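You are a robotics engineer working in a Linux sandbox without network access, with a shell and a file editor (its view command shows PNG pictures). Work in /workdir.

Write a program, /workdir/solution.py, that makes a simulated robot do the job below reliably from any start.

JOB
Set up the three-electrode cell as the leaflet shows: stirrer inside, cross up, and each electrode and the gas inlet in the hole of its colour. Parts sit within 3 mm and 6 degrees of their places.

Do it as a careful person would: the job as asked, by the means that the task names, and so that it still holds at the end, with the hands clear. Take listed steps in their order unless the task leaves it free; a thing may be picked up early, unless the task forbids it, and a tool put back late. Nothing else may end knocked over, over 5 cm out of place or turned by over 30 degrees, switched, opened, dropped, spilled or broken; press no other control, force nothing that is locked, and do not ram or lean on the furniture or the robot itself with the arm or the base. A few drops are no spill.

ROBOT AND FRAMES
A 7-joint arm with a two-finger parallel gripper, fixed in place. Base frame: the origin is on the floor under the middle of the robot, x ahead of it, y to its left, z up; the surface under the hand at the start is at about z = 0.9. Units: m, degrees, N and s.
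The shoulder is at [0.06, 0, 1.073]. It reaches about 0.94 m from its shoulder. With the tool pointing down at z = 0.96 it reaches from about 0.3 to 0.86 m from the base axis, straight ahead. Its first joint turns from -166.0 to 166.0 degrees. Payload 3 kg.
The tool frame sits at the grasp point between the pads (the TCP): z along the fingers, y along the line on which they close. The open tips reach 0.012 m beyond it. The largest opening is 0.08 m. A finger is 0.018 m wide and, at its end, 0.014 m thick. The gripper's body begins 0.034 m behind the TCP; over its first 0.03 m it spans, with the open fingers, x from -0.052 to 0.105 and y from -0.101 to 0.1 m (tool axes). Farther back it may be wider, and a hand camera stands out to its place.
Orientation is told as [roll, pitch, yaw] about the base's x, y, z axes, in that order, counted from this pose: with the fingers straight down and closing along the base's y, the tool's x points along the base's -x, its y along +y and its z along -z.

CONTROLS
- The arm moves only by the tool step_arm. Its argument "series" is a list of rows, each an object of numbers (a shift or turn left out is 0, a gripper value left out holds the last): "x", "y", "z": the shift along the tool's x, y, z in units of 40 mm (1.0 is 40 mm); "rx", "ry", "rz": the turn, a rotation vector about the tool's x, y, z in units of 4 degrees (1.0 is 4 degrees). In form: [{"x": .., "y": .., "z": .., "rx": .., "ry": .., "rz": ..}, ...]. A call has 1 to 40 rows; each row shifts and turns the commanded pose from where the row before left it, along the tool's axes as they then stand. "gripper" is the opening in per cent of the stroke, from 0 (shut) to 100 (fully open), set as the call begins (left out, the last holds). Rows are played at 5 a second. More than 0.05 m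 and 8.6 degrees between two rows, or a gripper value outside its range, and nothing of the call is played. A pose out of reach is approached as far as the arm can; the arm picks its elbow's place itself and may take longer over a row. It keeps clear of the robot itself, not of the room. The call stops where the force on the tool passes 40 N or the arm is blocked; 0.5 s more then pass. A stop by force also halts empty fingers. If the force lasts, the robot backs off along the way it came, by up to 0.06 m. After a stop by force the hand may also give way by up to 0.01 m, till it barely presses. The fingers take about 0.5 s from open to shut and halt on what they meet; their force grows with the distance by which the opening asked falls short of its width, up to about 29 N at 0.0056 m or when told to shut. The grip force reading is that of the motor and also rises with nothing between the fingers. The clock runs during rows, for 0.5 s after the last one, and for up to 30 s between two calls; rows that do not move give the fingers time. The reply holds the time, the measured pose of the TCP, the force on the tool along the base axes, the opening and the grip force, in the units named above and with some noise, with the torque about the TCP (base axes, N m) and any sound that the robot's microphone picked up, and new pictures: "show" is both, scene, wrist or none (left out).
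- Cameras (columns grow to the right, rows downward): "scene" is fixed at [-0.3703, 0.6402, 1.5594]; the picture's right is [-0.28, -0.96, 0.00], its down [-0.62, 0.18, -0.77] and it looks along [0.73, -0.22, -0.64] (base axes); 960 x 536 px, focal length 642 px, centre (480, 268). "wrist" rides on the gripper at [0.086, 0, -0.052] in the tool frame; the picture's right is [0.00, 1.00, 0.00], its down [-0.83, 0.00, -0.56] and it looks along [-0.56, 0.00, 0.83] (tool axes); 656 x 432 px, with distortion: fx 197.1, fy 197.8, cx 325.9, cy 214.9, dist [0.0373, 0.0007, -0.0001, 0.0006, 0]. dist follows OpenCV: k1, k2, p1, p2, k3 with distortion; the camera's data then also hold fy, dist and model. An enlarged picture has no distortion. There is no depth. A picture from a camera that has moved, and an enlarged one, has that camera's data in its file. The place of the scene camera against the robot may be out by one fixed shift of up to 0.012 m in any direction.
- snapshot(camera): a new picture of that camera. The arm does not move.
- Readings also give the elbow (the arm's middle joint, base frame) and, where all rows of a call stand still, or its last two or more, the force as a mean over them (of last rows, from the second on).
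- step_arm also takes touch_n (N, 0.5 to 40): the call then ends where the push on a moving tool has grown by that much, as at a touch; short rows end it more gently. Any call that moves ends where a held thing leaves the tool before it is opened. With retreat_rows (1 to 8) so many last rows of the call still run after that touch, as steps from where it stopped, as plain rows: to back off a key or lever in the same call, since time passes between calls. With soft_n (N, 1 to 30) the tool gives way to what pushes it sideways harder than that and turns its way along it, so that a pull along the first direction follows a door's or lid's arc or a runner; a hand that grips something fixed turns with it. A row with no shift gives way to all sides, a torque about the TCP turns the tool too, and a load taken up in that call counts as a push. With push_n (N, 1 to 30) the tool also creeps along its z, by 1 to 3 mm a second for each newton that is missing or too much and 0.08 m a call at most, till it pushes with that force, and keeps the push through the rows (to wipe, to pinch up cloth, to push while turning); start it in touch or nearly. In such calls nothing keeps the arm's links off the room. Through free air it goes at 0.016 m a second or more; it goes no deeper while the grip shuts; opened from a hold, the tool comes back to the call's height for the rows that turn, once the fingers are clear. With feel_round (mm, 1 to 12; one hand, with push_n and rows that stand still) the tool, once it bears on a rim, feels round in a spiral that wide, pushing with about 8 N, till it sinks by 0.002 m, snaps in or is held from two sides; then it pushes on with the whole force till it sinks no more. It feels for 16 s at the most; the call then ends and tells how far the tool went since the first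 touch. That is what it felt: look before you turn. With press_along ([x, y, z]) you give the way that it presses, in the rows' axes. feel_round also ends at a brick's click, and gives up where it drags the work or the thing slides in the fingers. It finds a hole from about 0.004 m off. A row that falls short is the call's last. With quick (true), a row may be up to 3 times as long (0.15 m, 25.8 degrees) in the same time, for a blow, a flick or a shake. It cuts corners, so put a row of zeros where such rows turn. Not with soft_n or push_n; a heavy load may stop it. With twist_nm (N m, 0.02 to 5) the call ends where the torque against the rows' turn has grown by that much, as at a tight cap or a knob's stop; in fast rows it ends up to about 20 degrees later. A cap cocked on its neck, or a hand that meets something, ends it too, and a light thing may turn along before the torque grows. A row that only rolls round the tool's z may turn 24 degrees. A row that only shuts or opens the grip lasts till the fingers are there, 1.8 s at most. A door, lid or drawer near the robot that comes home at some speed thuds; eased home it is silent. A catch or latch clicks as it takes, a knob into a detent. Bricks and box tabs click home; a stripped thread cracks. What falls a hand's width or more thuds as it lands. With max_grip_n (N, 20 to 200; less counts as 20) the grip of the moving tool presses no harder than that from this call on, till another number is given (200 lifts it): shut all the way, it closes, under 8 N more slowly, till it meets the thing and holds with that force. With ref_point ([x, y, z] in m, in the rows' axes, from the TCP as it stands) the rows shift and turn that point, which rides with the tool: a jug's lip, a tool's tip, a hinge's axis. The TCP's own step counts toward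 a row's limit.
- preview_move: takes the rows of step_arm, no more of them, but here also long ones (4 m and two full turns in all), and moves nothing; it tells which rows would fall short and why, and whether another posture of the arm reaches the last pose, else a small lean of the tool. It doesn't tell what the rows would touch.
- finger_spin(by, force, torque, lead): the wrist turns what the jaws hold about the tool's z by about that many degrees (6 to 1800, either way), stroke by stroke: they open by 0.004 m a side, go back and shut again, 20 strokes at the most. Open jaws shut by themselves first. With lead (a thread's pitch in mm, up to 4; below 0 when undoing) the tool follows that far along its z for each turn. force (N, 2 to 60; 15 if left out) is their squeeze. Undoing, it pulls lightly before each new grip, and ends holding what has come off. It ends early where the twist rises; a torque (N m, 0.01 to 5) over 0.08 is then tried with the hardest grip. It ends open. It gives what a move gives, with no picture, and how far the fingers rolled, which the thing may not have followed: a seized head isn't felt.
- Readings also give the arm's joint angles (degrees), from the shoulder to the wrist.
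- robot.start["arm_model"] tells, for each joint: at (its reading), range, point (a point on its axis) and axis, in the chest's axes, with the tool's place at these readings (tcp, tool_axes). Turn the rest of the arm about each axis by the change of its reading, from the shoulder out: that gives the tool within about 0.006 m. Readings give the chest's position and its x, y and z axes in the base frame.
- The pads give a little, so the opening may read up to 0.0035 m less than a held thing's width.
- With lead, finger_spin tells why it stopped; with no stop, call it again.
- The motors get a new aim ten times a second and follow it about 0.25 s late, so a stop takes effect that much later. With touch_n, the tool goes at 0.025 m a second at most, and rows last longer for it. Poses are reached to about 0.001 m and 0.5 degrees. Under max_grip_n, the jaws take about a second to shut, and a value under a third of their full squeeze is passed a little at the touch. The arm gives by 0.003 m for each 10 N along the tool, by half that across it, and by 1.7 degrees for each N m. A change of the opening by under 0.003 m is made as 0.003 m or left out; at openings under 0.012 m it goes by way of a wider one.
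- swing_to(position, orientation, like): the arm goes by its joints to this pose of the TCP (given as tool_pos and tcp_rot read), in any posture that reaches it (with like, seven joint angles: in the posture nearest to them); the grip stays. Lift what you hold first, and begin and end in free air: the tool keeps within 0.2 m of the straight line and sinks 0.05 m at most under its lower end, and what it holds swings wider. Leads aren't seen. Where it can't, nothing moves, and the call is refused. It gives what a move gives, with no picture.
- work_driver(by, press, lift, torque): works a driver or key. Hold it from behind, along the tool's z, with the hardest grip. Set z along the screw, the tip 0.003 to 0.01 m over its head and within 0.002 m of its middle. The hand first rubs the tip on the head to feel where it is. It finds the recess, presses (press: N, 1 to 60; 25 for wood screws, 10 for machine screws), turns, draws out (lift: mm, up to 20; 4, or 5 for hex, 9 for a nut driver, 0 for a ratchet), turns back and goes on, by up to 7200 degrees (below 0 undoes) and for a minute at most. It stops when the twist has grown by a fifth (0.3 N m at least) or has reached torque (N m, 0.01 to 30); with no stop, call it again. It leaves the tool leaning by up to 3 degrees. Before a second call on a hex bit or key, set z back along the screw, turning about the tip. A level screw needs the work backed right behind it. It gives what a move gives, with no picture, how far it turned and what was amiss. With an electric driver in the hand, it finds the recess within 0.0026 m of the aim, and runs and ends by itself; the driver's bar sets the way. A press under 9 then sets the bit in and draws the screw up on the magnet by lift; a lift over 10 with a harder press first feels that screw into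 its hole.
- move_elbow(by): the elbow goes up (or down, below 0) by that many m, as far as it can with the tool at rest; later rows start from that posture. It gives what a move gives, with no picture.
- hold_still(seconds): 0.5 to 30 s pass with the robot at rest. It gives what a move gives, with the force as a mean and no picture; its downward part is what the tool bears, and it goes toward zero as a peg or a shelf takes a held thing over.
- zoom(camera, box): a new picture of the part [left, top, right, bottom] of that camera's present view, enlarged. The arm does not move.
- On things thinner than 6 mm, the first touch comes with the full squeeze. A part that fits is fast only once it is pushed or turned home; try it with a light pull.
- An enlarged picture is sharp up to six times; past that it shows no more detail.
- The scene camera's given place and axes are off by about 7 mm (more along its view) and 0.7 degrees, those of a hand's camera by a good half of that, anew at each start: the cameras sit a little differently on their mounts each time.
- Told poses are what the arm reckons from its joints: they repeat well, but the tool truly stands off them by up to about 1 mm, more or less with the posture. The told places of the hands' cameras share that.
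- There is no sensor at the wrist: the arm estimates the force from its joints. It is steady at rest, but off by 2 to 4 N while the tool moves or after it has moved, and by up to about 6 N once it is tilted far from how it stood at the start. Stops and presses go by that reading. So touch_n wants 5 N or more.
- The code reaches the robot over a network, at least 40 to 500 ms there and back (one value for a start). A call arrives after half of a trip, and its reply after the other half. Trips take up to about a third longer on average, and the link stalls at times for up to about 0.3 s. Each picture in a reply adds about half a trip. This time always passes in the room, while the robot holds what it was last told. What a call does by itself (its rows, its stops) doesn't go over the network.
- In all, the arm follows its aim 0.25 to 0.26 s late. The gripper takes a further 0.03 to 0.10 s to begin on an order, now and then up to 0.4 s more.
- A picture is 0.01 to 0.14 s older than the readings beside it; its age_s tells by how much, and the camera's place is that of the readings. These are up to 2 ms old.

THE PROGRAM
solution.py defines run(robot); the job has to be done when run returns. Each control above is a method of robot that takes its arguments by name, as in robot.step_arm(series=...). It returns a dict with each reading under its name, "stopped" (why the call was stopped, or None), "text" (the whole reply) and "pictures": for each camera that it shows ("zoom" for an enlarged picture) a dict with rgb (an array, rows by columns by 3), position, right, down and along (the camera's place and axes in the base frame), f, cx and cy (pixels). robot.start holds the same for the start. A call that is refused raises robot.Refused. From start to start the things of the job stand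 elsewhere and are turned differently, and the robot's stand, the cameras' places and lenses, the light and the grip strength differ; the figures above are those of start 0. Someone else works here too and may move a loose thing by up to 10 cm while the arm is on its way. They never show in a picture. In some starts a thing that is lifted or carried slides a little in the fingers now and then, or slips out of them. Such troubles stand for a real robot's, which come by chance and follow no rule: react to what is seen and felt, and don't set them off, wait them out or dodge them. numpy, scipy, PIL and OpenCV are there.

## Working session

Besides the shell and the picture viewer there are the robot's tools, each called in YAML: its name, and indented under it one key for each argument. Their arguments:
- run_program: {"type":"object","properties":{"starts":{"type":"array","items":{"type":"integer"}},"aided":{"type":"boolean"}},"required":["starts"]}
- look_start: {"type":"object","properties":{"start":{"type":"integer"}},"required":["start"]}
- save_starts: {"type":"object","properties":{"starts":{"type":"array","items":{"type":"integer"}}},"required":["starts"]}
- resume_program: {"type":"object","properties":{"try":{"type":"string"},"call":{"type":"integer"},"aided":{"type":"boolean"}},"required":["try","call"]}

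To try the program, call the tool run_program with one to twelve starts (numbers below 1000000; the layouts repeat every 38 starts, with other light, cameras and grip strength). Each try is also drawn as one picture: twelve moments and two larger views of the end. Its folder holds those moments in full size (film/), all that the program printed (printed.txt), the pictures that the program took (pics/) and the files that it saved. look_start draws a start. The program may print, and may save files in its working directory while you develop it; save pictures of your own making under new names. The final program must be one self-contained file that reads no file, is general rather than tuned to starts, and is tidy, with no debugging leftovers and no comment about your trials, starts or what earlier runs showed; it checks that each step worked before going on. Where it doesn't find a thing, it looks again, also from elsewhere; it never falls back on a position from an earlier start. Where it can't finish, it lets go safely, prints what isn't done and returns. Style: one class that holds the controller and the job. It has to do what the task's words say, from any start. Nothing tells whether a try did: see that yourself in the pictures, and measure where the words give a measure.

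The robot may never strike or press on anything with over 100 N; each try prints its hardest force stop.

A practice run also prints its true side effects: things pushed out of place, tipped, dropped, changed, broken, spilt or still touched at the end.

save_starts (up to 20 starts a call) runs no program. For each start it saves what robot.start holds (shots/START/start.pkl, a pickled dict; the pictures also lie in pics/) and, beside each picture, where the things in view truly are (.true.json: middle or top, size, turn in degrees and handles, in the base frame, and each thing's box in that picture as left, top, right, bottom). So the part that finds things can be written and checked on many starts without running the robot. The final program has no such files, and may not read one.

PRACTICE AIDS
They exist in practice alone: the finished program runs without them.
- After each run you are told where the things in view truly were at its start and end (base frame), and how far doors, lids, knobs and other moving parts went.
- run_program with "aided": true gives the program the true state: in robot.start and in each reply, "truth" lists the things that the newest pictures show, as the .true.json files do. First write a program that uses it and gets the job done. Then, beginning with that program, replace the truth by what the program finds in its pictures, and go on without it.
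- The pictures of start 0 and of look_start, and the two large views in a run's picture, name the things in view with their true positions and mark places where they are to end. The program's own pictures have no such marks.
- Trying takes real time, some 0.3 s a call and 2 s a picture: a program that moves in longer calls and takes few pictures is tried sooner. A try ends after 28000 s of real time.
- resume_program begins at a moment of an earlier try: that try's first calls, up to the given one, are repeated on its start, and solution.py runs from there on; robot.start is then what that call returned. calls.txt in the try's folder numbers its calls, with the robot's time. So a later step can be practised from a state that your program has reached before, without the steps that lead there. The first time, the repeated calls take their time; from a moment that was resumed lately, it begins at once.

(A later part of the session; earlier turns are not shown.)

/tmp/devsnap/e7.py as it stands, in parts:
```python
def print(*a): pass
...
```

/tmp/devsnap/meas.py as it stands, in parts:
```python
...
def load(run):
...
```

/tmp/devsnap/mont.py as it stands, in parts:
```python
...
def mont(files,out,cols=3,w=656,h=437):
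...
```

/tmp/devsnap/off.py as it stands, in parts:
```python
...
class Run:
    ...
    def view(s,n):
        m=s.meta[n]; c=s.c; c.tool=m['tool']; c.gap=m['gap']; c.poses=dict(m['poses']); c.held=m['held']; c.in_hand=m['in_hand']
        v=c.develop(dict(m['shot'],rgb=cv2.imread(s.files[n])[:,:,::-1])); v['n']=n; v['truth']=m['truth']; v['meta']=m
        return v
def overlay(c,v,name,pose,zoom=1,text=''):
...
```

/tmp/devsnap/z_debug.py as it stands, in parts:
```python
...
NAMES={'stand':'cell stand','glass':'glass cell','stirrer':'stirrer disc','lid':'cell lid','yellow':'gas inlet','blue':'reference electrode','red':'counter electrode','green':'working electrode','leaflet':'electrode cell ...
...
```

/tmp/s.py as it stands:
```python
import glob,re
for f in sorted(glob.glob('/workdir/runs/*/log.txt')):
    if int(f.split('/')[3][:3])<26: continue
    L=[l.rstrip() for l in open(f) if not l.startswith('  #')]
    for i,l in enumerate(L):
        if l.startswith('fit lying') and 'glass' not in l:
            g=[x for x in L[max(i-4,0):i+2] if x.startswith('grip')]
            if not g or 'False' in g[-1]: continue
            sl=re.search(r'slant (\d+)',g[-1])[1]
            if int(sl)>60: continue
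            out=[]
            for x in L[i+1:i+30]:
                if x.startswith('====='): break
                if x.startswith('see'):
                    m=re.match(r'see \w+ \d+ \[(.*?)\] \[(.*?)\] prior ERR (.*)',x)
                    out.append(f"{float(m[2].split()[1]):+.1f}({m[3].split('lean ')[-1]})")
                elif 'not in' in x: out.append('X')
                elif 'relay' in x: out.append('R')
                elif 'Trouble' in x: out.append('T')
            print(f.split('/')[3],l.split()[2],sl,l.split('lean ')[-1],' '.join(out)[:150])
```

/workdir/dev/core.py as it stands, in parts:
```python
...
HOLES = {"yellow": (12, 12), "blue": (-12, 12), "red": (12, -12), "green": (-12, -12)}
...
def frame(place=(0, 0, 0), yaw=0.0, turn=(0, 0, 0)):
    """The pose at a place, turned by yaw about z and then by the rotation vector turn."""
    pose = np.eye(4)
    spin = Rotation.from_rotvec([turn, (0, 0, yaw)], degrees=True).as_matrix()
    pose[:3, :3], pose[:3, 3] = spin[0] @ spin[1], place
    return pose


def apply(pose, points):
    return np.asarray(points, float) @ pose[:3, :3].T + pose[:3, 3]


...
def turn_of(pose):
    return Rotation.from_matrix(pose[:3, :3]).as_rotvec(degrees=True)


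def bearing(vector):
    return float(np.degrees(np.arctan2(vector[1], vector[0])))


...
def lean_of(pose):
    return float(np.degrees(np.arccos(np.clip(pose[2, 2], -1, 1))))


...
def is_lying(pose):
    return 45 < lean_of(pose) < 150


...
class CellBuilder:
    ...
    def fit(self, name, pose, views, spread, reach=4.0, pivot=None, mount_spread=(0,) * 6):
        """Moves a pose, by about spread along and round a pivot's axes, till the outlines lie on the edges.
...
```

View /tmp/m.png

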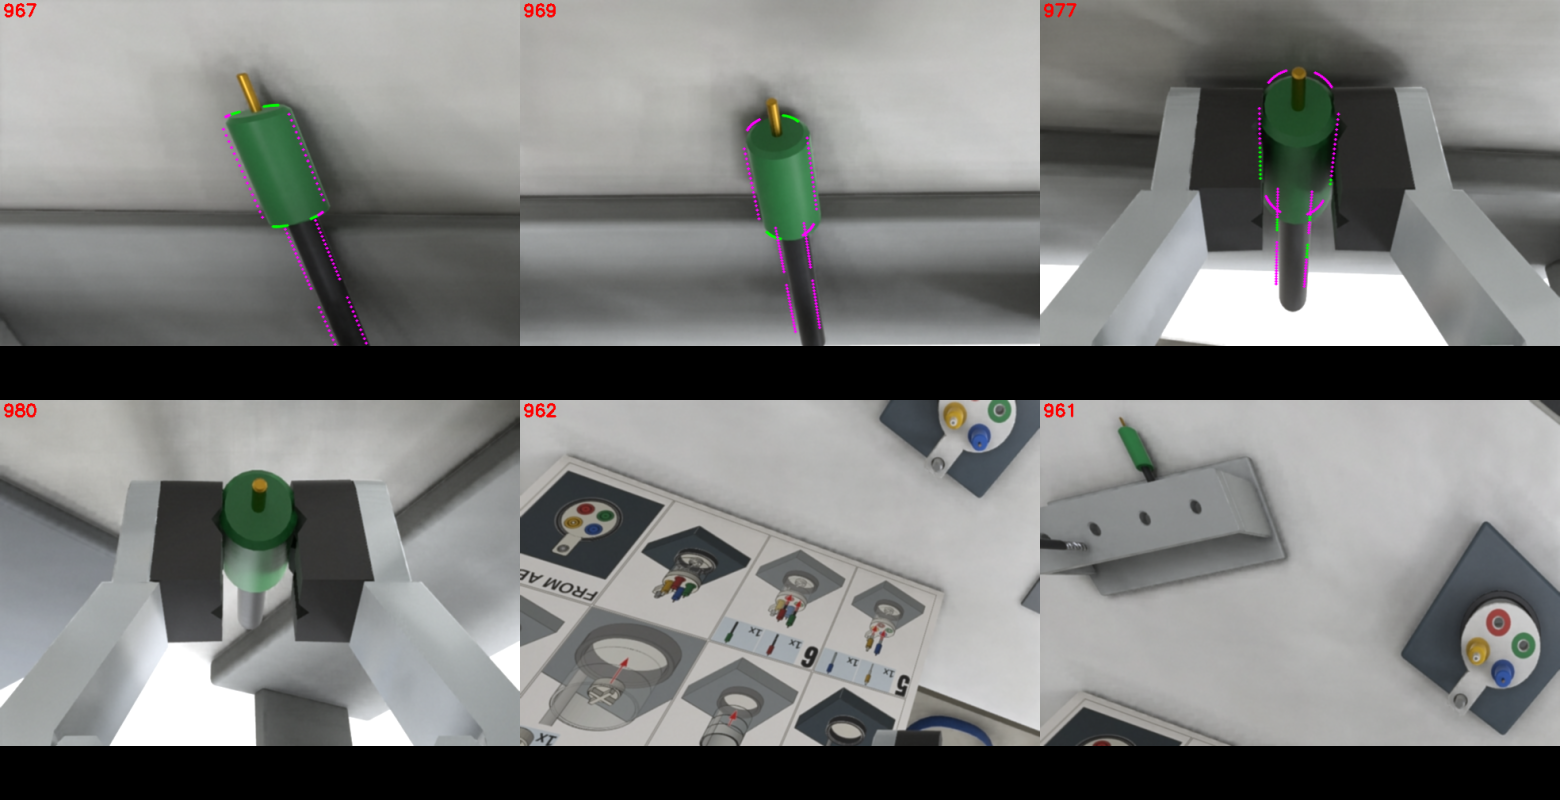

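```bash
cd /workdir/dev; grep -v "^  #" ../runs/082_start1065/log.txt | grep -v "spot stand" | sed -n '/test drop red/,$p' | cut -c1-120 | awk 'NR<75' ; cat > t8.py <<'EOF'
from off import *
ims=[]
R=Run('082_start1061'); c=R.c
for n in (650,652): ims.append(overlay(c,R.view(n),'lying green',None,text='1061'))
R=Run('082_start1063'); c=R.c
for n in (450,453,455): ims.append(overlay(c,R.view(n),'lying green',None,text='1063'))
R=Run('082_start1067'); c=R.c
for n in (426,431,446): ims.append(overlay(c,R.view(n),'lying green',None,text='1067'))
mont(ims,'/tmp/m.png',4,420,300)
EOF
python3 t8.py
```

```text
PRINT Trouble: test drop red 5.
===== red
spot red [318, 320] 425 ERR 0.7 -5.6 -39.0 lean 90.0/90
spot green [317, 318, 319, 320] 6 ERR 0.9 0.3 -1.0 lean 0.0/0
PRINT fell [ -8. 109.   7.] 90 seen (array([ -8., 111.,   6.]), 90)
spot red [323] 11 ERR 0.4 -7.4 -39.0 lean 90.0/90
grip red r 698 roll 2 slant 90 80 False room 1.7
spot red [325] 11 ERR 0.2 -7.5 -39.0 lean 90.0/90
fit lying red [323, 325] share 0.83 moved [ 0.  -0.1  0.1] ERR 0.4 -7.3 -39.1 lean 90.2/90
grip red r 719 roll -8 slant 90 80 False room 8.3
PRINT draw red [  4.7 -34.7] 0.0 slant 0
===== red
spot red [335, 336, 337, 338] 14 ERR 1.0 -6.4 -39.2 lean 90.0/90
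spot green [335, 336, 337, 338] 6 ERR 1.0 0.3 -1.0 lean 0.0/0
spot red [341] 11 ERR 0.4 -7.8 -39.2 lean 90.0/90
grip red r 716 roll 11 slant 101 80 False room 21.3
spot red [343] 11 ERR -0.5 -7.6 -39.2 lean 90.0/90
fit lying red [341, 343] share 0.43 moved [ 0.3 -0.1  0.9] ERR -0.2 -7.9 -37.9 lean 94.1/90
grip red r 673 roll 0 slant 105 80 False room 2.4
PRINT draw red [54.8 -4.5] 0.0 slant 15
===== red
spot red [353, 354, 355, 356] 14 ERR 6.6 -4.8 -38.8 lean 90.0/90
spot green [353, 354, 355, 356] 6 ERR 0.9 -0.1 -1.0 lean 0.0/0
spot red [359] 11 ERR 6.0 -5.7 -38.8 lean 90.0/90
grip red r 753 roll 37 slant 90 80 False room 15.0
spot red [361] 11 ERR 5.8 -5.5 -38.8 lean 90.0/90
fit lying red [359, 361] share 0.83 moved [ 0.2  0.  -0.3] ERR 6.0 -5.9 -38.5 lean 87.5/90
grip red r 753 roll 37 slant 87 80 False room 15.4
PRINT draw red [ 66.9 -67.4] 0.0 slant 0
===== red
spot red [372, 373, 374, 375] 4 ERR None
spot red [373, 375] 417 ERR 6.0 -4.4 -39.0 lean 90.0/90
spot green [372, 373, 374, 375] 6 ERR 0.9 0.5 -1.0 lean 0.0/0
spot red [378] 11 ERR 5.2 -5.7 -39.0 lean 90.0/90
grip red r 743 roll -74 slant 70 30 True room 6.1
spot red [380] 11 ERR 4.6 -5.9 -39.0 lean 90.0/90
fit lying red [378, 380] share 0.80 moved [ 0.2 -0.1 -0.1] ERR 4.7 -5.8 -38.0 lean 90.4/90
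see red 387 [-0.2 -0.3  0.7] [ 0.  -1.4 -0. ] prior ERR 4.7 -5.8 -38.1 lean 90.0/90
PRINT relay red
see red 390 [ 0.  -0.4 -0. ] [-0.   0.1  0. ] prior ERR -2.9 5.4 -37.6 lean 90.1/90
===== red
spot red [400, 401, 402, 403] 24 ERR -2.5 7.4 -38.6 lean 89.8/90
spot green [400, 401, 402, 403] 6 ERR 0.1 -0.1 -1.0 lean 0.0/0
spot red [406] 11 ERR -2.7 6.1 -38.6 lean 89.8/90
grip red r 651 roll 47 slant 50 30 True room 13.9
spot red [408] 11 ERR -2.9 5.8 -38.6 lean 89.8/90
fit lying red [406, 408] share 0.90 moved [ 0.   0.1 -0.2] ERR -3.0 5.9 -38.2 lean 90.4/90
see red 415 [-3.3 -0.3  2.2] [-0.  -7.8  0. ] prior ERR -2.7 6.1 -38.3 lean 90.0/90
see red 418 [ 0.1 -0.4 -0. ] [-0.   0.8 -0. ] prior ERR 0.7 -0.4 -0.7 lean 0.3/0
PRINT not in red
see red 426 [ 0.1 -0.1 -0.1] [0.  1.8 0. ] prior ERR 0.3 -1.3 -0.7 lean 0.3/0
PRINT not in red
see red 434 [ 0.2 -0.  -0. ] [-0.   1.6 -0. ] prior ERR 0.2 -1.5 -0.5 lean 0.1/2
PRINT not in red
see red 442 [ 0.2 -0.  -0. ] [0.  1.6 0. ] prior ERR 1.1 -1.4 -0.7 lean 0.3/2
PRINT not in red
see red 449 [ 0.2 -0.  -0. ] [-0.   1.5 -0. ] prior ERR 0.3 -2.2 -0.6 lean 0.3/1
PRINT not in red
see red 457 [ 0.4 -0.  -0.1] [0.  3.7 0. ] prior ERR 0.2 -2.5 -0.7 lean 0.2/3
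PRINT not in red
see red 464 [ 0.3  0.  -0.1] [0.  3.6 0. ] prior ERR 0.2 -2.5 0.3 lean 0.4/3
PRINT not in red
see red 472 [ 0.6  0.  -0.1] [-0.   6.6 -0. ] prior ERR -0.1 -3.0 0.1 lean 0.2/6
PRINT in hand red [ 8.7 -0.5 18. ] change [ 1.4  0.  -1.3] [-0.   6.6 -0. ]
see red 474 [-0.1  0.   0. ] [-0.  -0.7 -0. ] prior ERR -1.4 -6.0 -0.7 lean 0.4/12
PRINT not in red
PRINT relay red
see red 482 [-0.1  0.  -0.1] [ 0.   0.6 -0. ] prior ERR -3.0 -5.9 -1.2 lean 0.1/14
PRINT not in red
see red 489 [-0.1  0.  -0.1] [0.  0.6 0. ] prior ERR -2.7 -5.6 -1.6 lean 0.2/14
PRINT not in red
see red 496 [-0.1 -0.  -0.1] [0.  0.3 0. ] prior ERR -2.8 -6.0 -0.8 lean 0.3/15
PRINT not in red
see red 503 [-0.1  0.  -0.1] [0.  0.4 0. ] prior ERR -2.7 -6.4 -1.5 lean 0.1/15
```

View /tmp/m.png

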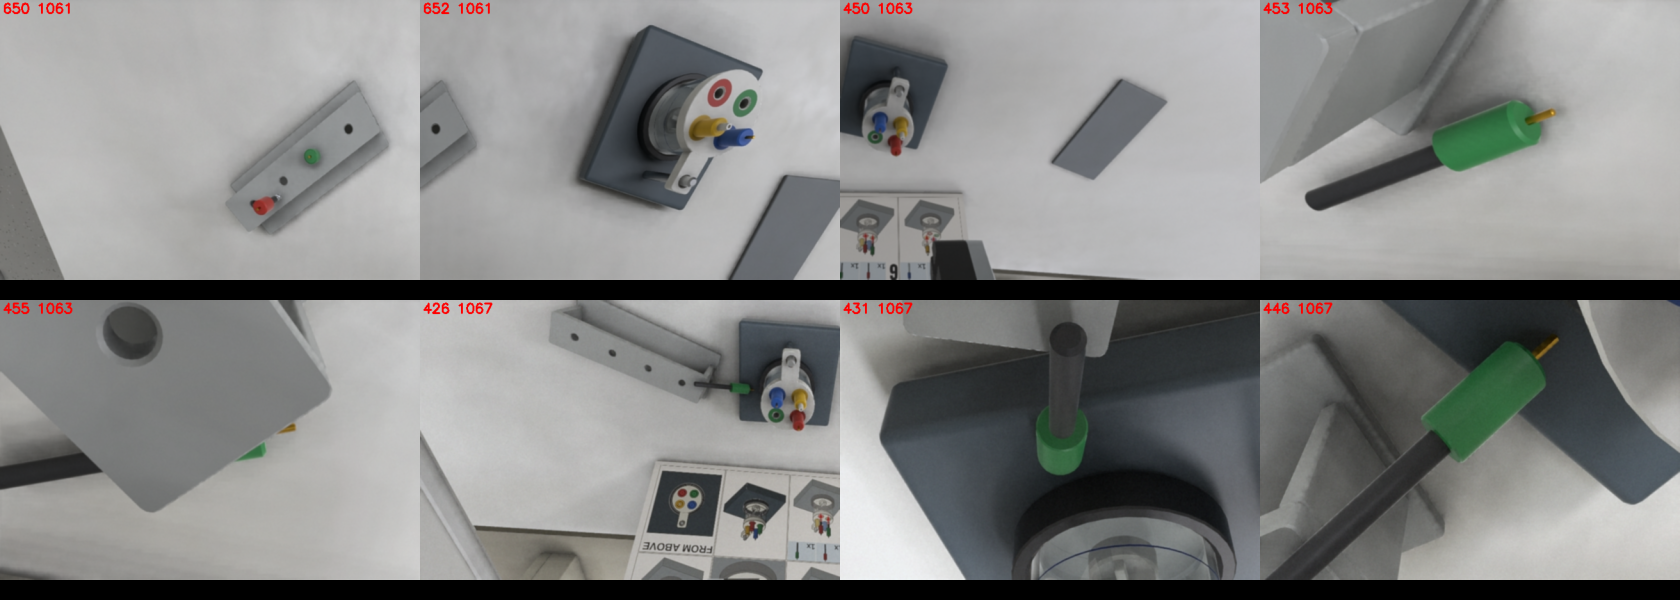

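```bash
cd /workdir/dev; sed -i 's/<26: continue/<82: continue/' /tmp/s.py; sed -i 's/i+30\]/i+40]/; s/\[:150\]/[:230]/' /tmp/s.py; python3 /tmp/s.py | grep -v stirrer; L=../runs/082_start1065/log.txt;  sed -n '/^see red 418/,/^see red 442/p' $L | cut -c1-200; python3 - <<'EOF'
import pickle
v,_=pickle.load(open('/workdir/runs/082_start1065/views.pkl','rb'))
print([m for m in v if m['n']==418][0]['truth']['counter electrode'])
EOF
```

```text
082_start1060 yellow 55 90.3/90 +1.0(90.0/90) +17.7(0.3/10) R +0.3(90.1/83)
082_start1060 yellow 45 89.3/90 -3.7(89.3/90) -0.4(0.2/1)
082_start1060 blue 55 90.6/90 +1.3(90.0/90) -23.7(0.2/20) -0.4(0.4/4)
082_start1060 red 45 90.2/90 -0.7(90.0/90) +3.6(0.4/1)
082_start1061 yellow 45 90.1/90 -2.6(90.0/90) +7.4(0.1/0) +1.3(0.1/7) X -11.3(0.1/7) +9.6(0.3/4) +0.6(0.5/5) X +1.0(0.3/6) X +1.3(0.3/5) X +1.6(0.2/5) X +2.3(0.1/4) X +3.3(0.1/3)
082_start1061 blue 45 89.0/90 -5.4(89.0/90) +9.6(0.2/1) +3.0(0.3/8) X +4.7(0.2/9) X +1.9(0.2/9) X +2.3(0.3/9) X +1.6(0.2/8) X +2.3(0.3/9) X +4.1(0.2/8) X +3.9(0.1/9) X R -10.0(0.3/9) +1.2(0.3/1)
082_start1061 green 45 90.5/90 T
082_start1061 green 45 90.0/90 -6.8(90.0/90) +11.8(0.4/1) -1.1(0.1/12) X -1.3(0.3/12) X -1.1(0.2/12) X -1.6(0.3/12) X -2.2(0.3/13) X -3.3(0.3/13) X -4.0(0.3/13) X -4.1(0.3/14) X R -10.7(0.1/13) +0.1(0.2/2)
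082_start1062 yellow 45 88.9/90 -2.1(88.9/90) +0.2(0.2/1)
082_start1063 red 45 89.8/90 -0.5(89.8/90) +0.0(0.1/1)
082_start1064 blue 45 88.8/90 +2.6(88.8/90) -0.3(0.1/1) X -0.4(0.1/1) T
082_start1064 red 55 90.1/90 +1.3(90.0/90) -0.3(0.1/0)
082_start1064 green 45 90.3/90 T
082_start1065 yellow 55 88.8/90 +0.8(88.8/90) +0.1(0.3/1)
082_start1065 red 50 90.4/90 -7.8(90.0/90) +0.8(0.3/0) X +1.8(0.3/0) X +1.6(0.1/2) X +1.6(0.3/2) X +1.5(0.3/1) X +3.7(0.2/3) X +3.6(0.4/3) X +6.6(0.2/6) -0.7(0.4/12) X R +0.6(0.1/14) X +0.6(0.2/14) X +0.3(0.3/15) X +0.4(0.1/15) X +0.3(0.3/15) X +0.3(0.3/15) X
082_start1066 blue 45 89.6/90 +0.0(89.6/89) +8.0(0.4/4) +0.9(0.1/4) X +0.7(0.1/4) X +1.1(0.3/4) X +0.9(0.4/4) X +0.9(0.4/4) X +1.6(0.2/3) X +1.2(0.4/3) X +1.3(0.3/4) X R +1.3(0.1/3) X -2.5(0.1/3)
082_start1066 green 45 90.5/90 -0.2(90.0/90) R -0.5(0.2/0)
082_start1067 yellow 50 89.8/90 +3.6(89.8/89) -1.5(0.3/1)
082_start1067 blue 45 89.6/90 -7.3(89.6/89) -14.9(0.1/1) +14.2(0.2/15) -14.4(0.2/1) -3.3(0.1/15) X +15.3(0.5/15) +4.7(0.3/1)
082_start1067 red 50 90.2/90 +2.5(90.0/90) -0.1(0.3/1)
see red 418 [ 0.1 -0.4 -0. ] [-0.   0.8 -0. ] prior ERR 0.7 -0.4 -0.7 lean 0.3/0
  #419 t979 rows 2  [ 414.2  484.4 1081.8] [-0.3, -50.1, 55.9] F [1.5, -0.2, 0.1] w 0.0108 24.9  err [ 0.2 -0.1  0.3] [-0.3 -0.   0.1]
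  #420 t980 rows 4 {'touch_n': 7.0} [ 414.6  484.1 1073.4] [0.7, -49.9, 55.5] F [-0.3, 0.5, -1.8] w 0.0108 24.9  err [-0.1  0.7  0.1] [ 0.7 -0.2 -0.3]
  #421 t982 rows 3 {'touch_n': 7.0} [ 415.5  484.9 1067.5] [0.8, -49.9, 55.5] F [0.6, 0.2, -0.8] w 0.0108 24.4  err [ 0.5  0.2 -0.6] [0.1 0.  0. ]
  #422 t984 rows 8 {'touch_n': 7.0} [ 414.2  483.4 1058.5] [0.7, -50.0, 55.5] F [1.1, 0.3, -1.3] w 0.0108 25.1  err [ 0.  -0.1  1.5] [-0.1  0.1  0. ]
  #423 t985 rows 15 {'touch_n': 7.0} [ 414.3  483.3 1058.5] [0.8, -50.0, 55.5] F [1.0, 0.2, -1.3] w 0.0108 25.0 out of reach, approached as far as the arm can: row 1 (row 1: joint 1 at its end (1 is a
  #424 t987 rows 5  [ 414.2  482.9 1087. ] [0.7, -49.9, 55.5] F [-1.6, 0.4, -2.5] w 0.011 25.4  err [-0.6  0.1 -0. ] [-0.1 -0.1 -0. ]
PRINT not in red
  #425 t988 rows 2  [ 414.4  484.4 1088.2] [0.3, -50.3, 55.8] F [-0.4, 1.1, -0.1] w 0.011 25.5  err [0.6 0.  0.5] [0.2 0.2 0. ]
see red 426 [ 0.1 -0.1 -0.1] [0.  1.8 0. ] prior ERR 0.3 -1.3 -0.7 lean 0.3/0
  #427 t990 rows 2  [ 413.5  485.  1081.1] [-0.3, -50.0, 55.9] F [-0.3, -0.6, -1.1] w 0.011 24.9  err [-0.3 -0.9 -0.2] [-0.3 -0.1  0.1]
  #428 t992 rows 3 {'touch_n': 7.0} [ 413.8  484.8 1073.3] [-0.4, -50.1, 55.9] F [1.8, -0.8, -1.5] w 0.011 24.9  err [-0.2 -0.2 -0. ] [-0.1  0.1 -0. ]
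  #429 t993 rows 3 {'touch_n': 7.0} [ 414.5  484.3 1067.3] [-0.3, -50.1, 55.9] F [-0.9, 0.1, 0.9] w 0.011 24.8  err [-0.2  0.7 -0.1] [0.1 0.  0. ]
  #430 t996 rows 8 {'touch_n': 7.0} [ 413.7  483.4 1060.6] [-0.2, -50.2, 55.9] F [-0.9, 2.2, 0.9] w 0.011 24.7  err [1.6 0.5 2.9] [ 0.1  0.1 -0. ]
  #431 t998 rows 16 {'touch_n': 7.0} [ 413.2  482.1 1059.2] [0.2, -49.8, 55.6] F [-0.4, -0.3, -0.5] w 0.011 24.6 out of reach, approached as far as the arm can: row 1 (row 1: joint 1 at its end (1 is 
  #432 t1000 rows 5  [ 413.   481.7 1088.3] [0.4, -50.0, 55.5] F [-0.2, -1.4, -0.5] w 0.011 24.9  err [0.3 0.1 0.8] [ 0.1  0.2 -0.1]
PRINT not in red
  #433 t1001 rows 2  [ 414.   484.4 1087.4] [-0.2, -50.3, 56.0] F [-0.7, -1.0, -1.5] w 0.011 25.2  err [-0.2 -0.1  0.1] [-0.1  0.2  0.1]
see red 434 [ 0.2 -0.  -0. ] [-0.   1.6 -0. ] prior ERR 0.2 -1.5 -0.5 lean 0.1/2
  #435 t1003 rows 2  [ 413.1  483.7 1081.7] [0.4, -50.0, 55.5] F [0.8, 0.7, -1.5] w 0.011 25.5  err [ 0.3 -0.5 -0. ] [ 0.1 -0.1 -0.2]
  #436 t1004 rows 4 {'touch_n': 7.0} [ 414.1  483.4 1073.4] [0.3, -50.0, 55.5] F [0.9, 1.2, -1.0] w 0.011 25.0  err [ 0.2  0.3 -0.4] [-0.1  0.   0. ]
  #437 t1006 rows 3 {'touch_n': 7.0} [ 413.2  482.8 1067.4] [0.3, -50.0, 55.5] F [-0.2, 0.3, 0.2] w 0.011 25.0  err [-0.5 -0.   0.4] [0. 0. 0.]
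  #438 t1008 rows 8 {'touch_n': 7.0} [ 413.9  482.8 1058.3] [0.4, -50.1, 55.5] F [0.4, 0.4, -1.1] w 0.011 25.2  err [0.5 0.6 0.7] [0.1 0.1 0. ]
  #439 t1009 rows 15 {'touch_n': 7.0} [ 413.9  482.8 1058.4] [0.4, -50.1, 55.5] F [0.7, 0.3, -1.0] w 0.011 25.0 out of reach, approached as far as the arm can: row 1 (row 1: joint 1 at its end (1 is a
  #440 t1011 rows 5  [ 414.   482.2 1087.3] [0.4, -50.0, 55.9] F [-1.2, 0.0, -1.3] w 0.011 24.7  err [-0.4  0.4  0.2] [ 0.3 -0.1  0.3]
PRINT not in red
  #441 t1012 rows 2  [ 414.   484.5 1087.3] [0.3, -50.0, 55.5] F [0.9, -1.9, -2.6] w 0.011 24.6  err [-0.2 -0.2 -0. ] [ 0.  -0.1 -0.2]
see red 442 [ 0.2 -0.  -0. ] [0.  1.6 0. ] prior ERR 1.1 -1.4 -0.7 lean 0.3/2
{'name': 'counter electrode', 'centre': [0.419, 0.493, 1.064], 'size': [0.012, 0.012, 0.078], 'yaw': -6.0, 'tilt': 0, 'foot_top_z': [1.025, 1.103]}
```

```bash
cd /workdir/dev; sed -n 58,194p c_see.py; sed -n 393,428p c_see.py
```

```text
    @staticmethod
    def outlines(name, eye):
        """The outlines of a thing, in its own frame, as (kind, points[, which of them show])."""
        near = bearing(eye)

        def sides(kind, radius, low, high):
            swing = np.degrees(np.arccos(min(radius / max(norm(eye[:2]), 1e-6), 1.0)))
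            right, left = radius * heading(near + swing), radius * heading(near - swing)
            return [(kind, line(right + (0, 0, low), right + (0, 0, high))),
                    (kind, line(left + (0, 0, high), left + (0, 0, low)))]

        def through(points, radius, z):
            crossing = points + (eye - points) * (z - points[:, 2:]) / (eye[2] - points[:, 2:])
            return norm(crossing[:, :2], axis=1) < radius

        if name == "stand":
            floor, lip = arc(29.3, PLATE_TOP), arc(29.2, 41.7)
            found = [("light", floor, through(floor, 28.4, 41.7)),
                     ("light", lip, through(lip, 28.5, PLATE_TOP))]
            corners = np.array([(61.5, -57.5, 28), (61.5, 71.4, 28), (-61.5, 71.4, 28), (-61.5, -57.5, 28)])
            return found + [("dark", line(start, end, 28)[3:-3])
                            for start, end in zip(corners, np.roll(corners, -1, axis=0))
                            if np.cross(end - start, eye - start)[2] > 0]
        if name == "glass":
            return [("line", arc(29.1, 22.6)), ("line", arc(29.1, 40.8)),
                    ("either", arc(28.9, 59, near + 90, near + 270, count=24)),
                    ("either", arc(26.4, 59, near - 70, near + 70, count=20)),
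                    ("either", arc(28.9, 1.6, near - 70, near + 70, count=20)), *sides("either", 28.7, 4, 56)]
        if name == "lying glass":
            arcs = (("line", 29.1, 22.6, 0), ("line", 29.1, 40.8, 0),
                    ("either", 28.9, 1.4, 180 * (eye[2] < 0)), ("either", 28.9, 59.5, 180 * (eye[2] > 60)))
            return [*((kind, arc(radius, z, near + far - 70, near + far + 70, count=28))
                      for kind, radius, z, far in arcs), *sides("either", 28.9, 4, 56)]
        if name == "seated glass":
            return [("light", arc(29, 60, near + 75, near + 285))]
        if name == "stirrer":
            rib = (line((3.5, -1.5, 13), (9, -1.5, 13), 6), line((9, 1.5, 13), (3.5, 1.5, 13), 6))
            found = [("light", apply(frame(yaw=yaw), side)) for yaw in range(0, 360, 90) for side in rib]
            return found + [("light", arc(11, 8.3, near - 70, near + 70, count=14))]
        if name == "lying stirrer":
            spans = (85 + 95 * (eye[2] < 0), 85 + 40 * (eye[2] > 9))
            found = [("either", arc(10.6, z, near - span, near + span, count=int(span / 6)))
                     for z, span in zip((0.4, 8.6), spans)]
            for yaw, side in itertools.product(range(0, 360, 90), (-1.5, 1.5)):
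                for edge in (line((3.5, side, 13), (9, side, 13), 4), line((10, side, 10), (10, side, 12.5), 3)):
                    rib = apply(frame(yaw=yaw), edge)
                    found.append(("either", rib, ~through(rib, 11, 8.5) | (eye[2] > 9)))
            return found + [(kind, points[::4]) for kind, points in sides("either", 11, 2, 8)]
        if name == "lid":
            return [(colour, arc(8.85, LID_TOP, middle=hole, count=32)) for colour, hole in HOLES.items()]
        colour = name.split()[-1]
        if name == colour:
            return [*sides(colour, 6, 2, 22), (colour, arc(6, 0.5, near - 70, near + 70, count=12)),
                    (colour, arc(6, 23, near + 105, near + 255, count=12))]
        found = []
        for z, sense, face_shows in ((0.1, 1, eye[2] < 0), (23.9, -1, eye[2] > 24)):
            start, way = near + 180 * face_shows, sense * (-1 if face_shows else 1)
            found += [(colour, arc(5.5, z, first, first + 40, count=12)[::way])
                      for first in (start - 63, start + 23)]
        if name.startswith("lying"):
            found += sides(colour, 6, 2, 22) + sides("either", 3, -17, -2)
            found += sides("either", 1.5 if colour == "yellow" else 3, -41, -22)
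        return found

    def edges(self, view, name, pose, mount, reach):
        """For points along a thing's outlines: the edge found across each, within reach of it."""
        eye = apply(inv(pose), (view["tool"] @ mount)[:3, 3])
        width = max(reach * view["lens"][0, 0] / norm(eye), 2.5)
        pitch = max(0.5, width / 16)
        steps = np.arange(-int(width / pitch) - 5, int(width / pitch) + 6) * pitch
        found = []
        for kind, points, *shows in self.outlines(name, eye):
            pixels = self.project(view, apply(pose, points), mount)
            along = np.gradient(pixels, axis=0)
            left = along[:, ::-1] * (1, -1) / (norm(along, axis=1, keepdims=True) + 1e-9)
            grid = np.float32(pixels[:, None] + left[:, None] * steps[:, None])
            strip = cv2.remap(view["rgb"], grid[..., 0], grid[..., 1], cv2.INTER_LINEAR,
                              borderMode=cv2.BORDER_REPLICATE) @ np.array(MIXES[kind])
            strip = gaussian_filter1d(uniform_filter1d(strip, 3, axis=0), 0.8, axis=1)
            if kind == "line":
                strength = (strip[:, :-8] + strip[:, 8:]) / 2 - strip[:, 4:-4]
            else:
                strength = strip[:, 5:-3] - strip[:, 3:-5]
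                strength = np.abs(strength) if kind == "either" else strength
            offsets = steps[4:-4]
            best = (strength / (1 + (offsets / width) ** 2))[:, 1:-1].argmax(1) + 1
            before, peak, after = (strength[np.arange(len(best)), best + k] for k in (-1, 0, 1))
            bend = np.minimum(before - 2 * peak + after, -1e-9)
            offset = offsets[best] + pitch * np.clip((before - after) / bend / 2, -1, 1)
            keep = ((pixels > 2) & (pixels < np.array(view["free"].shape[::-1]) - 3)).all(1)
            keep &= shows[0] if shows else True
            found.append(np.c_[points, left, pixels + left * offset[:, None], offset, peak > 0.004][keep])
        return np.concatenate(found), width

    def share(self, view, name, pose, mount, within=0.32):
        """The share of a thing's outlines that lies on edges of a view."""
        marks, width = self.edges(view, name, pose, mount, 5 * within)
        hits = (np.abs(marks[:, 7]) < max(0.8, width / 5)) & (marks[:, 8] > 0)
        return hits.sum() / max(len(hits), 40)

    def fit(self, name, pose, views, spread, reach=4.0, pivot=None, mount_spread=(0,) * 6):
        """Moves a pose, by about spread along and round a pivot's axes, till the outlines lie on the edges.

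        Returns the pose, the share of the outlines that found an edge in the poorest view, and the
        camera's mount, which moves too if it is given a spread.
        """
        pivot = frame(middle_of(name.split()[-1], pose)) if pivot is None else pivot
        local = inv(pivot) @ pose
        spread = np.array([*spread, *mount_spread], float)
        basis = np.diag(spread)[:, spread > 0]

        def moved(state):
            change = basis @ state
            return (pivot @ frame(change[:3], turn=change[3:6]) @ local,
                    self.mount @ frame(change[6:9], turn=change[9:]))

        def misses(state, marks):
            now, mount = moved(state)
            return np.concatenate([((self.project(view, apply(now, m[:, :3]), mount) - m[:, 5:7])
                                    * m[:, 3:5]).sum(1) for view, m in zip(views, marks)])

        state, unit = np.zeros(basis.shape[1]), np.eye(basis.shape[1])
        for span in np.geomspace(reach, 0.6, 5):
            marks, widths = zip(*(self.edges(view, name, *moved(state), span) for view in views))
            sharp = np.concatenate([m[:, 8] for m in marks])
            scale = np.concatenate([np.full(len(m), width / 5) for m, width in zip(marks, widths)])
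            miss = misses(state, marks)
            slopes = np.stack([(misses(state + 0.01 * d, marks) - miss) / 0.01 for d in unit], axis=1)
            step = np.zeros(len(state))
            for softness in (4, 2, 1, 1):
                weight = sharp / (1 + ((miss + slopes @ step) / scale / softness) ** 2) / (2 * scale) ** 2
                step = -np.linalg.solve(slopes.T @ (slopes * weight[:, None]) + unit,
                                        slopes.T @ (weight * miss) + state)
            state += step
        pose, mount = moved(state)
        return pose, min(self.share(view, name, pose, mount) for view in views), mount
    def spot_speck(self, views, middle, half):
        """A stand-in pose for a tumbled stirrer: a small, light patch of edges on bare ground; or None."""
        radius = np.hypot(*np.mgrid[-27:28, -27:28])
        core, disc, around = (mask / mask.sum() for mask in (radius < 10, radius < 13, abs(radius - 22.5) < 4.5))
        best, best_score = None, 0.65
        for view, z in itertools.product(views, (self.bench, self.bench + PLATE_TOP)):
            rgb, seen = self.top_view(view, z + 9, middle, half)
            maps = self.edge_maps(rgb, seen, True)
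            edges, cosine, sine = (cv2.filter2D(part, -1, disc) for part in maps)
            clutter = cv2.filter2D(np.maximum(maps[0], ~seen), -1, around)
            lightness = np.minimum(cv2.filter2D(rgb.min(2), -1, core) / 0.65, 1)
            score = (1.3 * edges - 0.3 * np.hypot(cosine, sine) - 0.7 * clutter) * lightness
            for place, index in self.peaks(score, middle, half, best_score, 12):
                if self.plausible("stirrer", frame((*place, z)), view):
                    best, best_score = frame((*place, z)), score[index]
                    break
        return best

    def match_tumbled(self, views, place):
        """The pose near a place in which a fallen stirrer's outlines match all the views best, or None."""
        best, best_score = None, 0.35
        for height in (0, LID_REST_TOP, PLATE_TOP):
            foot = np.array([*place[:2], self.bench + height])
            poses = [laid("stirrer", foot, yaw, *tumble) for tumble in TUMBLES for yaw in range(0, 360, 15)]
            middle, scores = foot + (0, 0, 9), 0.0
            for view in views:
                kernels = self.outline_kernels("stirrer", poses, self.eye(view), middle, 44, 0.5)
                scores = scores + self.edge_match(view, middle[2], middle, 20, kernels, 0.5, True) / len(views)
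            index, row, column = np.unravel_index(scores.argmax(), scores.shape)
            if scores.max() > best_score:
                best, best_score = shifted(poses[index], (column / 2 - 20, row / 2 - 20, 0)), scores.max()
        if best is None:
            return None
        pose, share, _ = self.fit("lying stirrer", best, views, (2, 2, 1, 0, 0, 6), 1.5)
        return pose if share > 0.25 else None
```

```bash
cd /workdir/runs; grep -c "at its end" 06*/log.txt 07*/log.txt 08*/log.txt | grep -v ":0" | tr '\n' ' '; echo; grep -h "at its end" 06*/log.txt 07*/log.txt 08*/log.txt | grep -o "joint [0-9] at its end" | sort | uniq -c; grep -m2 "at its end" 082_start1065/log.txt | cut -c1-420; head -5 082_start1065/calls.txt; ls 082_start1065 082_start1065/pics | head -14; cat 082_start1065/pics/$(ls 082_start1065/pics | grep json | head -1) | head -30
```

```text
068_start1045/log.txt:1 082_start1065/log.txt:7 
      5 joint 1 at its end
  #423 t985 rows 15 {'touch_n': 7.0} [ 414.3  483.3 1058.5] [0.8, -50.0, 55.5] F [1.0, 0.2, -1.3] w 0.0108 25.0 out of reach, approached as far as the arm can: row 1 (row 1: joint 1 at its end (1 is at the shoulder); short by 0.004 m and 0.0 degrees) err [31.1 -0.3 27.5] [0.1 0.  0. ]
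  #431 t998 rows 16 {'touch_n': 7.0} [ 413.2  482.1 1059.2] [0.2, -49.8, 55.6] F [-0.4, -0.3, -0.5] w 0.011 24.6 out of reach, approached as far as the arm can: row 1 (row 1: joint 1 at its end (1 is at the shoulder); short by 0.003 m and 0.0 degrees) err [30.7  0.6 29.2] [ 0.2 -0.4 -0.2]
1 1.3 s step_arm
2 3.3 s step_arm
3 7.1 s step_arm
4 7.4 s zoom
5 13.8 s step_arm
082_start1065:
calls.txt
film
film.png
log.txt
pics
printed.txt
solution.py
views.pkl

082_start1065/pics:
000_scene.json
000_scene.png
000_wrist.json
{"position": [0.6207, 0.008, 1.6865], "right": [0.9376, 0.3477, 0.0], "down": [0.2593, -0.6993, -0.6662], "along": [-0.2316, 0.6246, -0.7458], "f": 686.3, "cx": 480.0, "cy": 268.0, "age_s": 0.035}
```

```bash
cd /workdir/dev; cat > t9.py <<'EOF'
from off import *
import sys
def see(c,view,shape,pose,starts=((0,-15,15),(0,4,8))):
    pads = apply(inv(pose) @ c.tool, (0, 0, 3))
    pivot = frame(apply(pose, (0, 0, pads[2])), bearing(c.tool[:3, 1]) - 90)
    best,bs=None,0.25
    for swung,sunk in itertools.product(*starts):
        if bs<1:
            guess = pivot @ frame(turn=(0, swung, 0)) @ frame((0, 0, -sunk)) @ inv(pivot) @ pose
            seen, share, _ = c.fit(shape, guess, [view], (0, 0.4, 3, 0, 5, 0), 3, pivot)
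            if share>bs: best,bs=seen,share+0.1
    return best,bs-0.1
for s in sys.argv[1:]:
    R=Run(s); c=R.c; prev=None; out=[]
    for n,m in R.meta.items():
        if m['held'] not in HOLES: prev=None; continue
        name=m['held']; T=m['truth'][NAMES[name]]
        if prev is None:
            prev=m['in_hand'].copy(); lying=is_lying(m['tool']@prev); k=0
            slant=round(180-lean_of(prev)); ok=lying and slant<60
            if ok: out.append(f'\n{s} {name} {slant}:')
        k+=1
        if not ok or k>5: continue
        v=R.view(n); c.mount=m['mount']; pose=m['tool']@prev
        b,sh=see(c,v,'lying '+name,pose)
        if b is None: out.append('None'); continue
        sw=turn_of(inv(m['tool'])@b@inv(prev))[1]
        tc=1000*np.array(T['centre'])
        out.append(f'[{sw:+.1f} sh{sh:.2f} lean {lean_of(b):.0f}/{T["tilt"]}]')
    print(' '.join(out),flush=True)
EOF
python3 t9.py 080_start637 081_start637 082_start1060 082_start1061 082_start1062 082_start1063 082_start1064 082_start1065 082_start1066 082_start1067
```

```text
080_start637 green 55: [-0.5 sh0.85 lean 91/89] [-0.8 sh0.80 lean 1/2] [-0.4 sh0.77 lean 1/2]

081_start637 green 55: [-1.5 sh0.82 lean 88/90] [-6.9 sh0.77 lean 7/3] [-7.8 sh0.85 lean 11/6] [-7.4 sh0.82 lean 11/6] [-7.4 sh0.84 lean 10/6] 
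081_start637 green 55: [-0.6 sh0.70 lean 92/90] [-5.2 sh0.79 lean 5/3] [-5.2 sh0.79 lean 5/3] [-5.2 sh0.79 lean 5/2]

082_start1060 yellow 55: [+3.0 sh0.86 lean 93/90] [+18.0 sh0.76 lean 18/10] [+6.2 sh0.77 lean 79/83] 
082_start1060 yellow 45: [-3.8 sh0.76 lean 86/90] [+5.6 sh0.78 lean 6/1] 
082_start1060 blue 55: [+0.6 sh0.80 lean 91/90] [-23.0 sh0.84 lean 23/20] [-19.3 sh0.88 lean 4/4] 
082_start1060 red 45: [-2.6 sh0.78 lean 87/90] [+0.8 sh0.81 lean 1/1]

082_start1061 yellow 45: [-4.4 sh0.73 lean 86/90] [-0.3 sh0.72 lean 0/0] [-0.2 sh0.77 lean 7/7] [-0.2 sh0.79 lean 8/7] [+0.0 sh0.72 lean 4/4] 
082_start1061 blue 45: [-5.3 sh0.78 lean 84/90] [+4.4 sh0.63 lean 4/1] [+6.3 sh0.62 lean 3/8] [+6.2 sh0.62 lean 4/9] [+5.7 sh0.62 lean 4/9] 
082_start1061 green 45: [-6.1 sh0.78 lean 84/90] [+3.3 sh0.75 lean 4/1] [+3.5 sh0.78 lean 8/12] [+3.1 sh0.76 lean 9/12] [+3.7 sh0.77 lean 8/12]

082_start1062 yellow 45: [-2.0 sh0.82 lean 87/90] [-2.2 sh0.85 lean 2/1]

082_start1063 red 45: [-0.6 sh0.91 lean 89/90] [-0.6 sh0.90 lean 1/1]

082_start1064 blue 45: [+2.6 sh0.77 lean 91/90] [-3.4 sh0.72 lean 3/1] [-3.4 sh0.73 lean 3/1] 
082_start1064 red 55: [-0.5 sh0.74 lean 90/90] [-0.4 sh0.80 lean 0/0] 
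082_start1064 green 45: [-2.2 sh0.31 lean 92/90] None [+8.5 sh0.70 lean 34/33] None [+8.2 sh0.62 lean 34/33]

082_start1065 yellow 55: [+0.2 sh0.79 lean 89/90] [-1.0 sh0.78 lean 1/1] 
082_start1065 red 50: [+0.6 sh0.80 lean 91/90] [-1.8 sh0.78 lean 2/0] [-1.5 sh0.76 lean 2/0] [-3.3 sh0.71 lean 3/2] [-3.5 sh0.71 lean 3/2]

082_start1066 blue 45: [-0.3 sh0.73 lean 89/89] [+6.7 sh0.79 lean 7/4] [+5.5 sh0.79 lean 3/4] [+5.2 sh0.84 lean 3/4] [+5.8 sh0.80 lean 2/4] 
082_start1066 green 45: [-0.4 sh0.81 lean 90/90] [-2.5 sh0.90 lean 2/0]

082_start1067 yellow 50: [+5.1 sh0.88 lean 95/89] [-1.2 sh0.77 lean 1/1] 
082_start1067 blue 45: [+6.9 sh0.80 lean 97/89] [-2.7 sh0.61 lean 3/1] [-2.7 sh0.73 lean 12/15] [-1.7 sh0.60 lean 1/1] [-5.9 sh0.72 lean 9/15] 
082_start1067 red 50: [-0.3 sh0.79 lean 90/90] [-1.7 sh0.77 lean 1/1]
```

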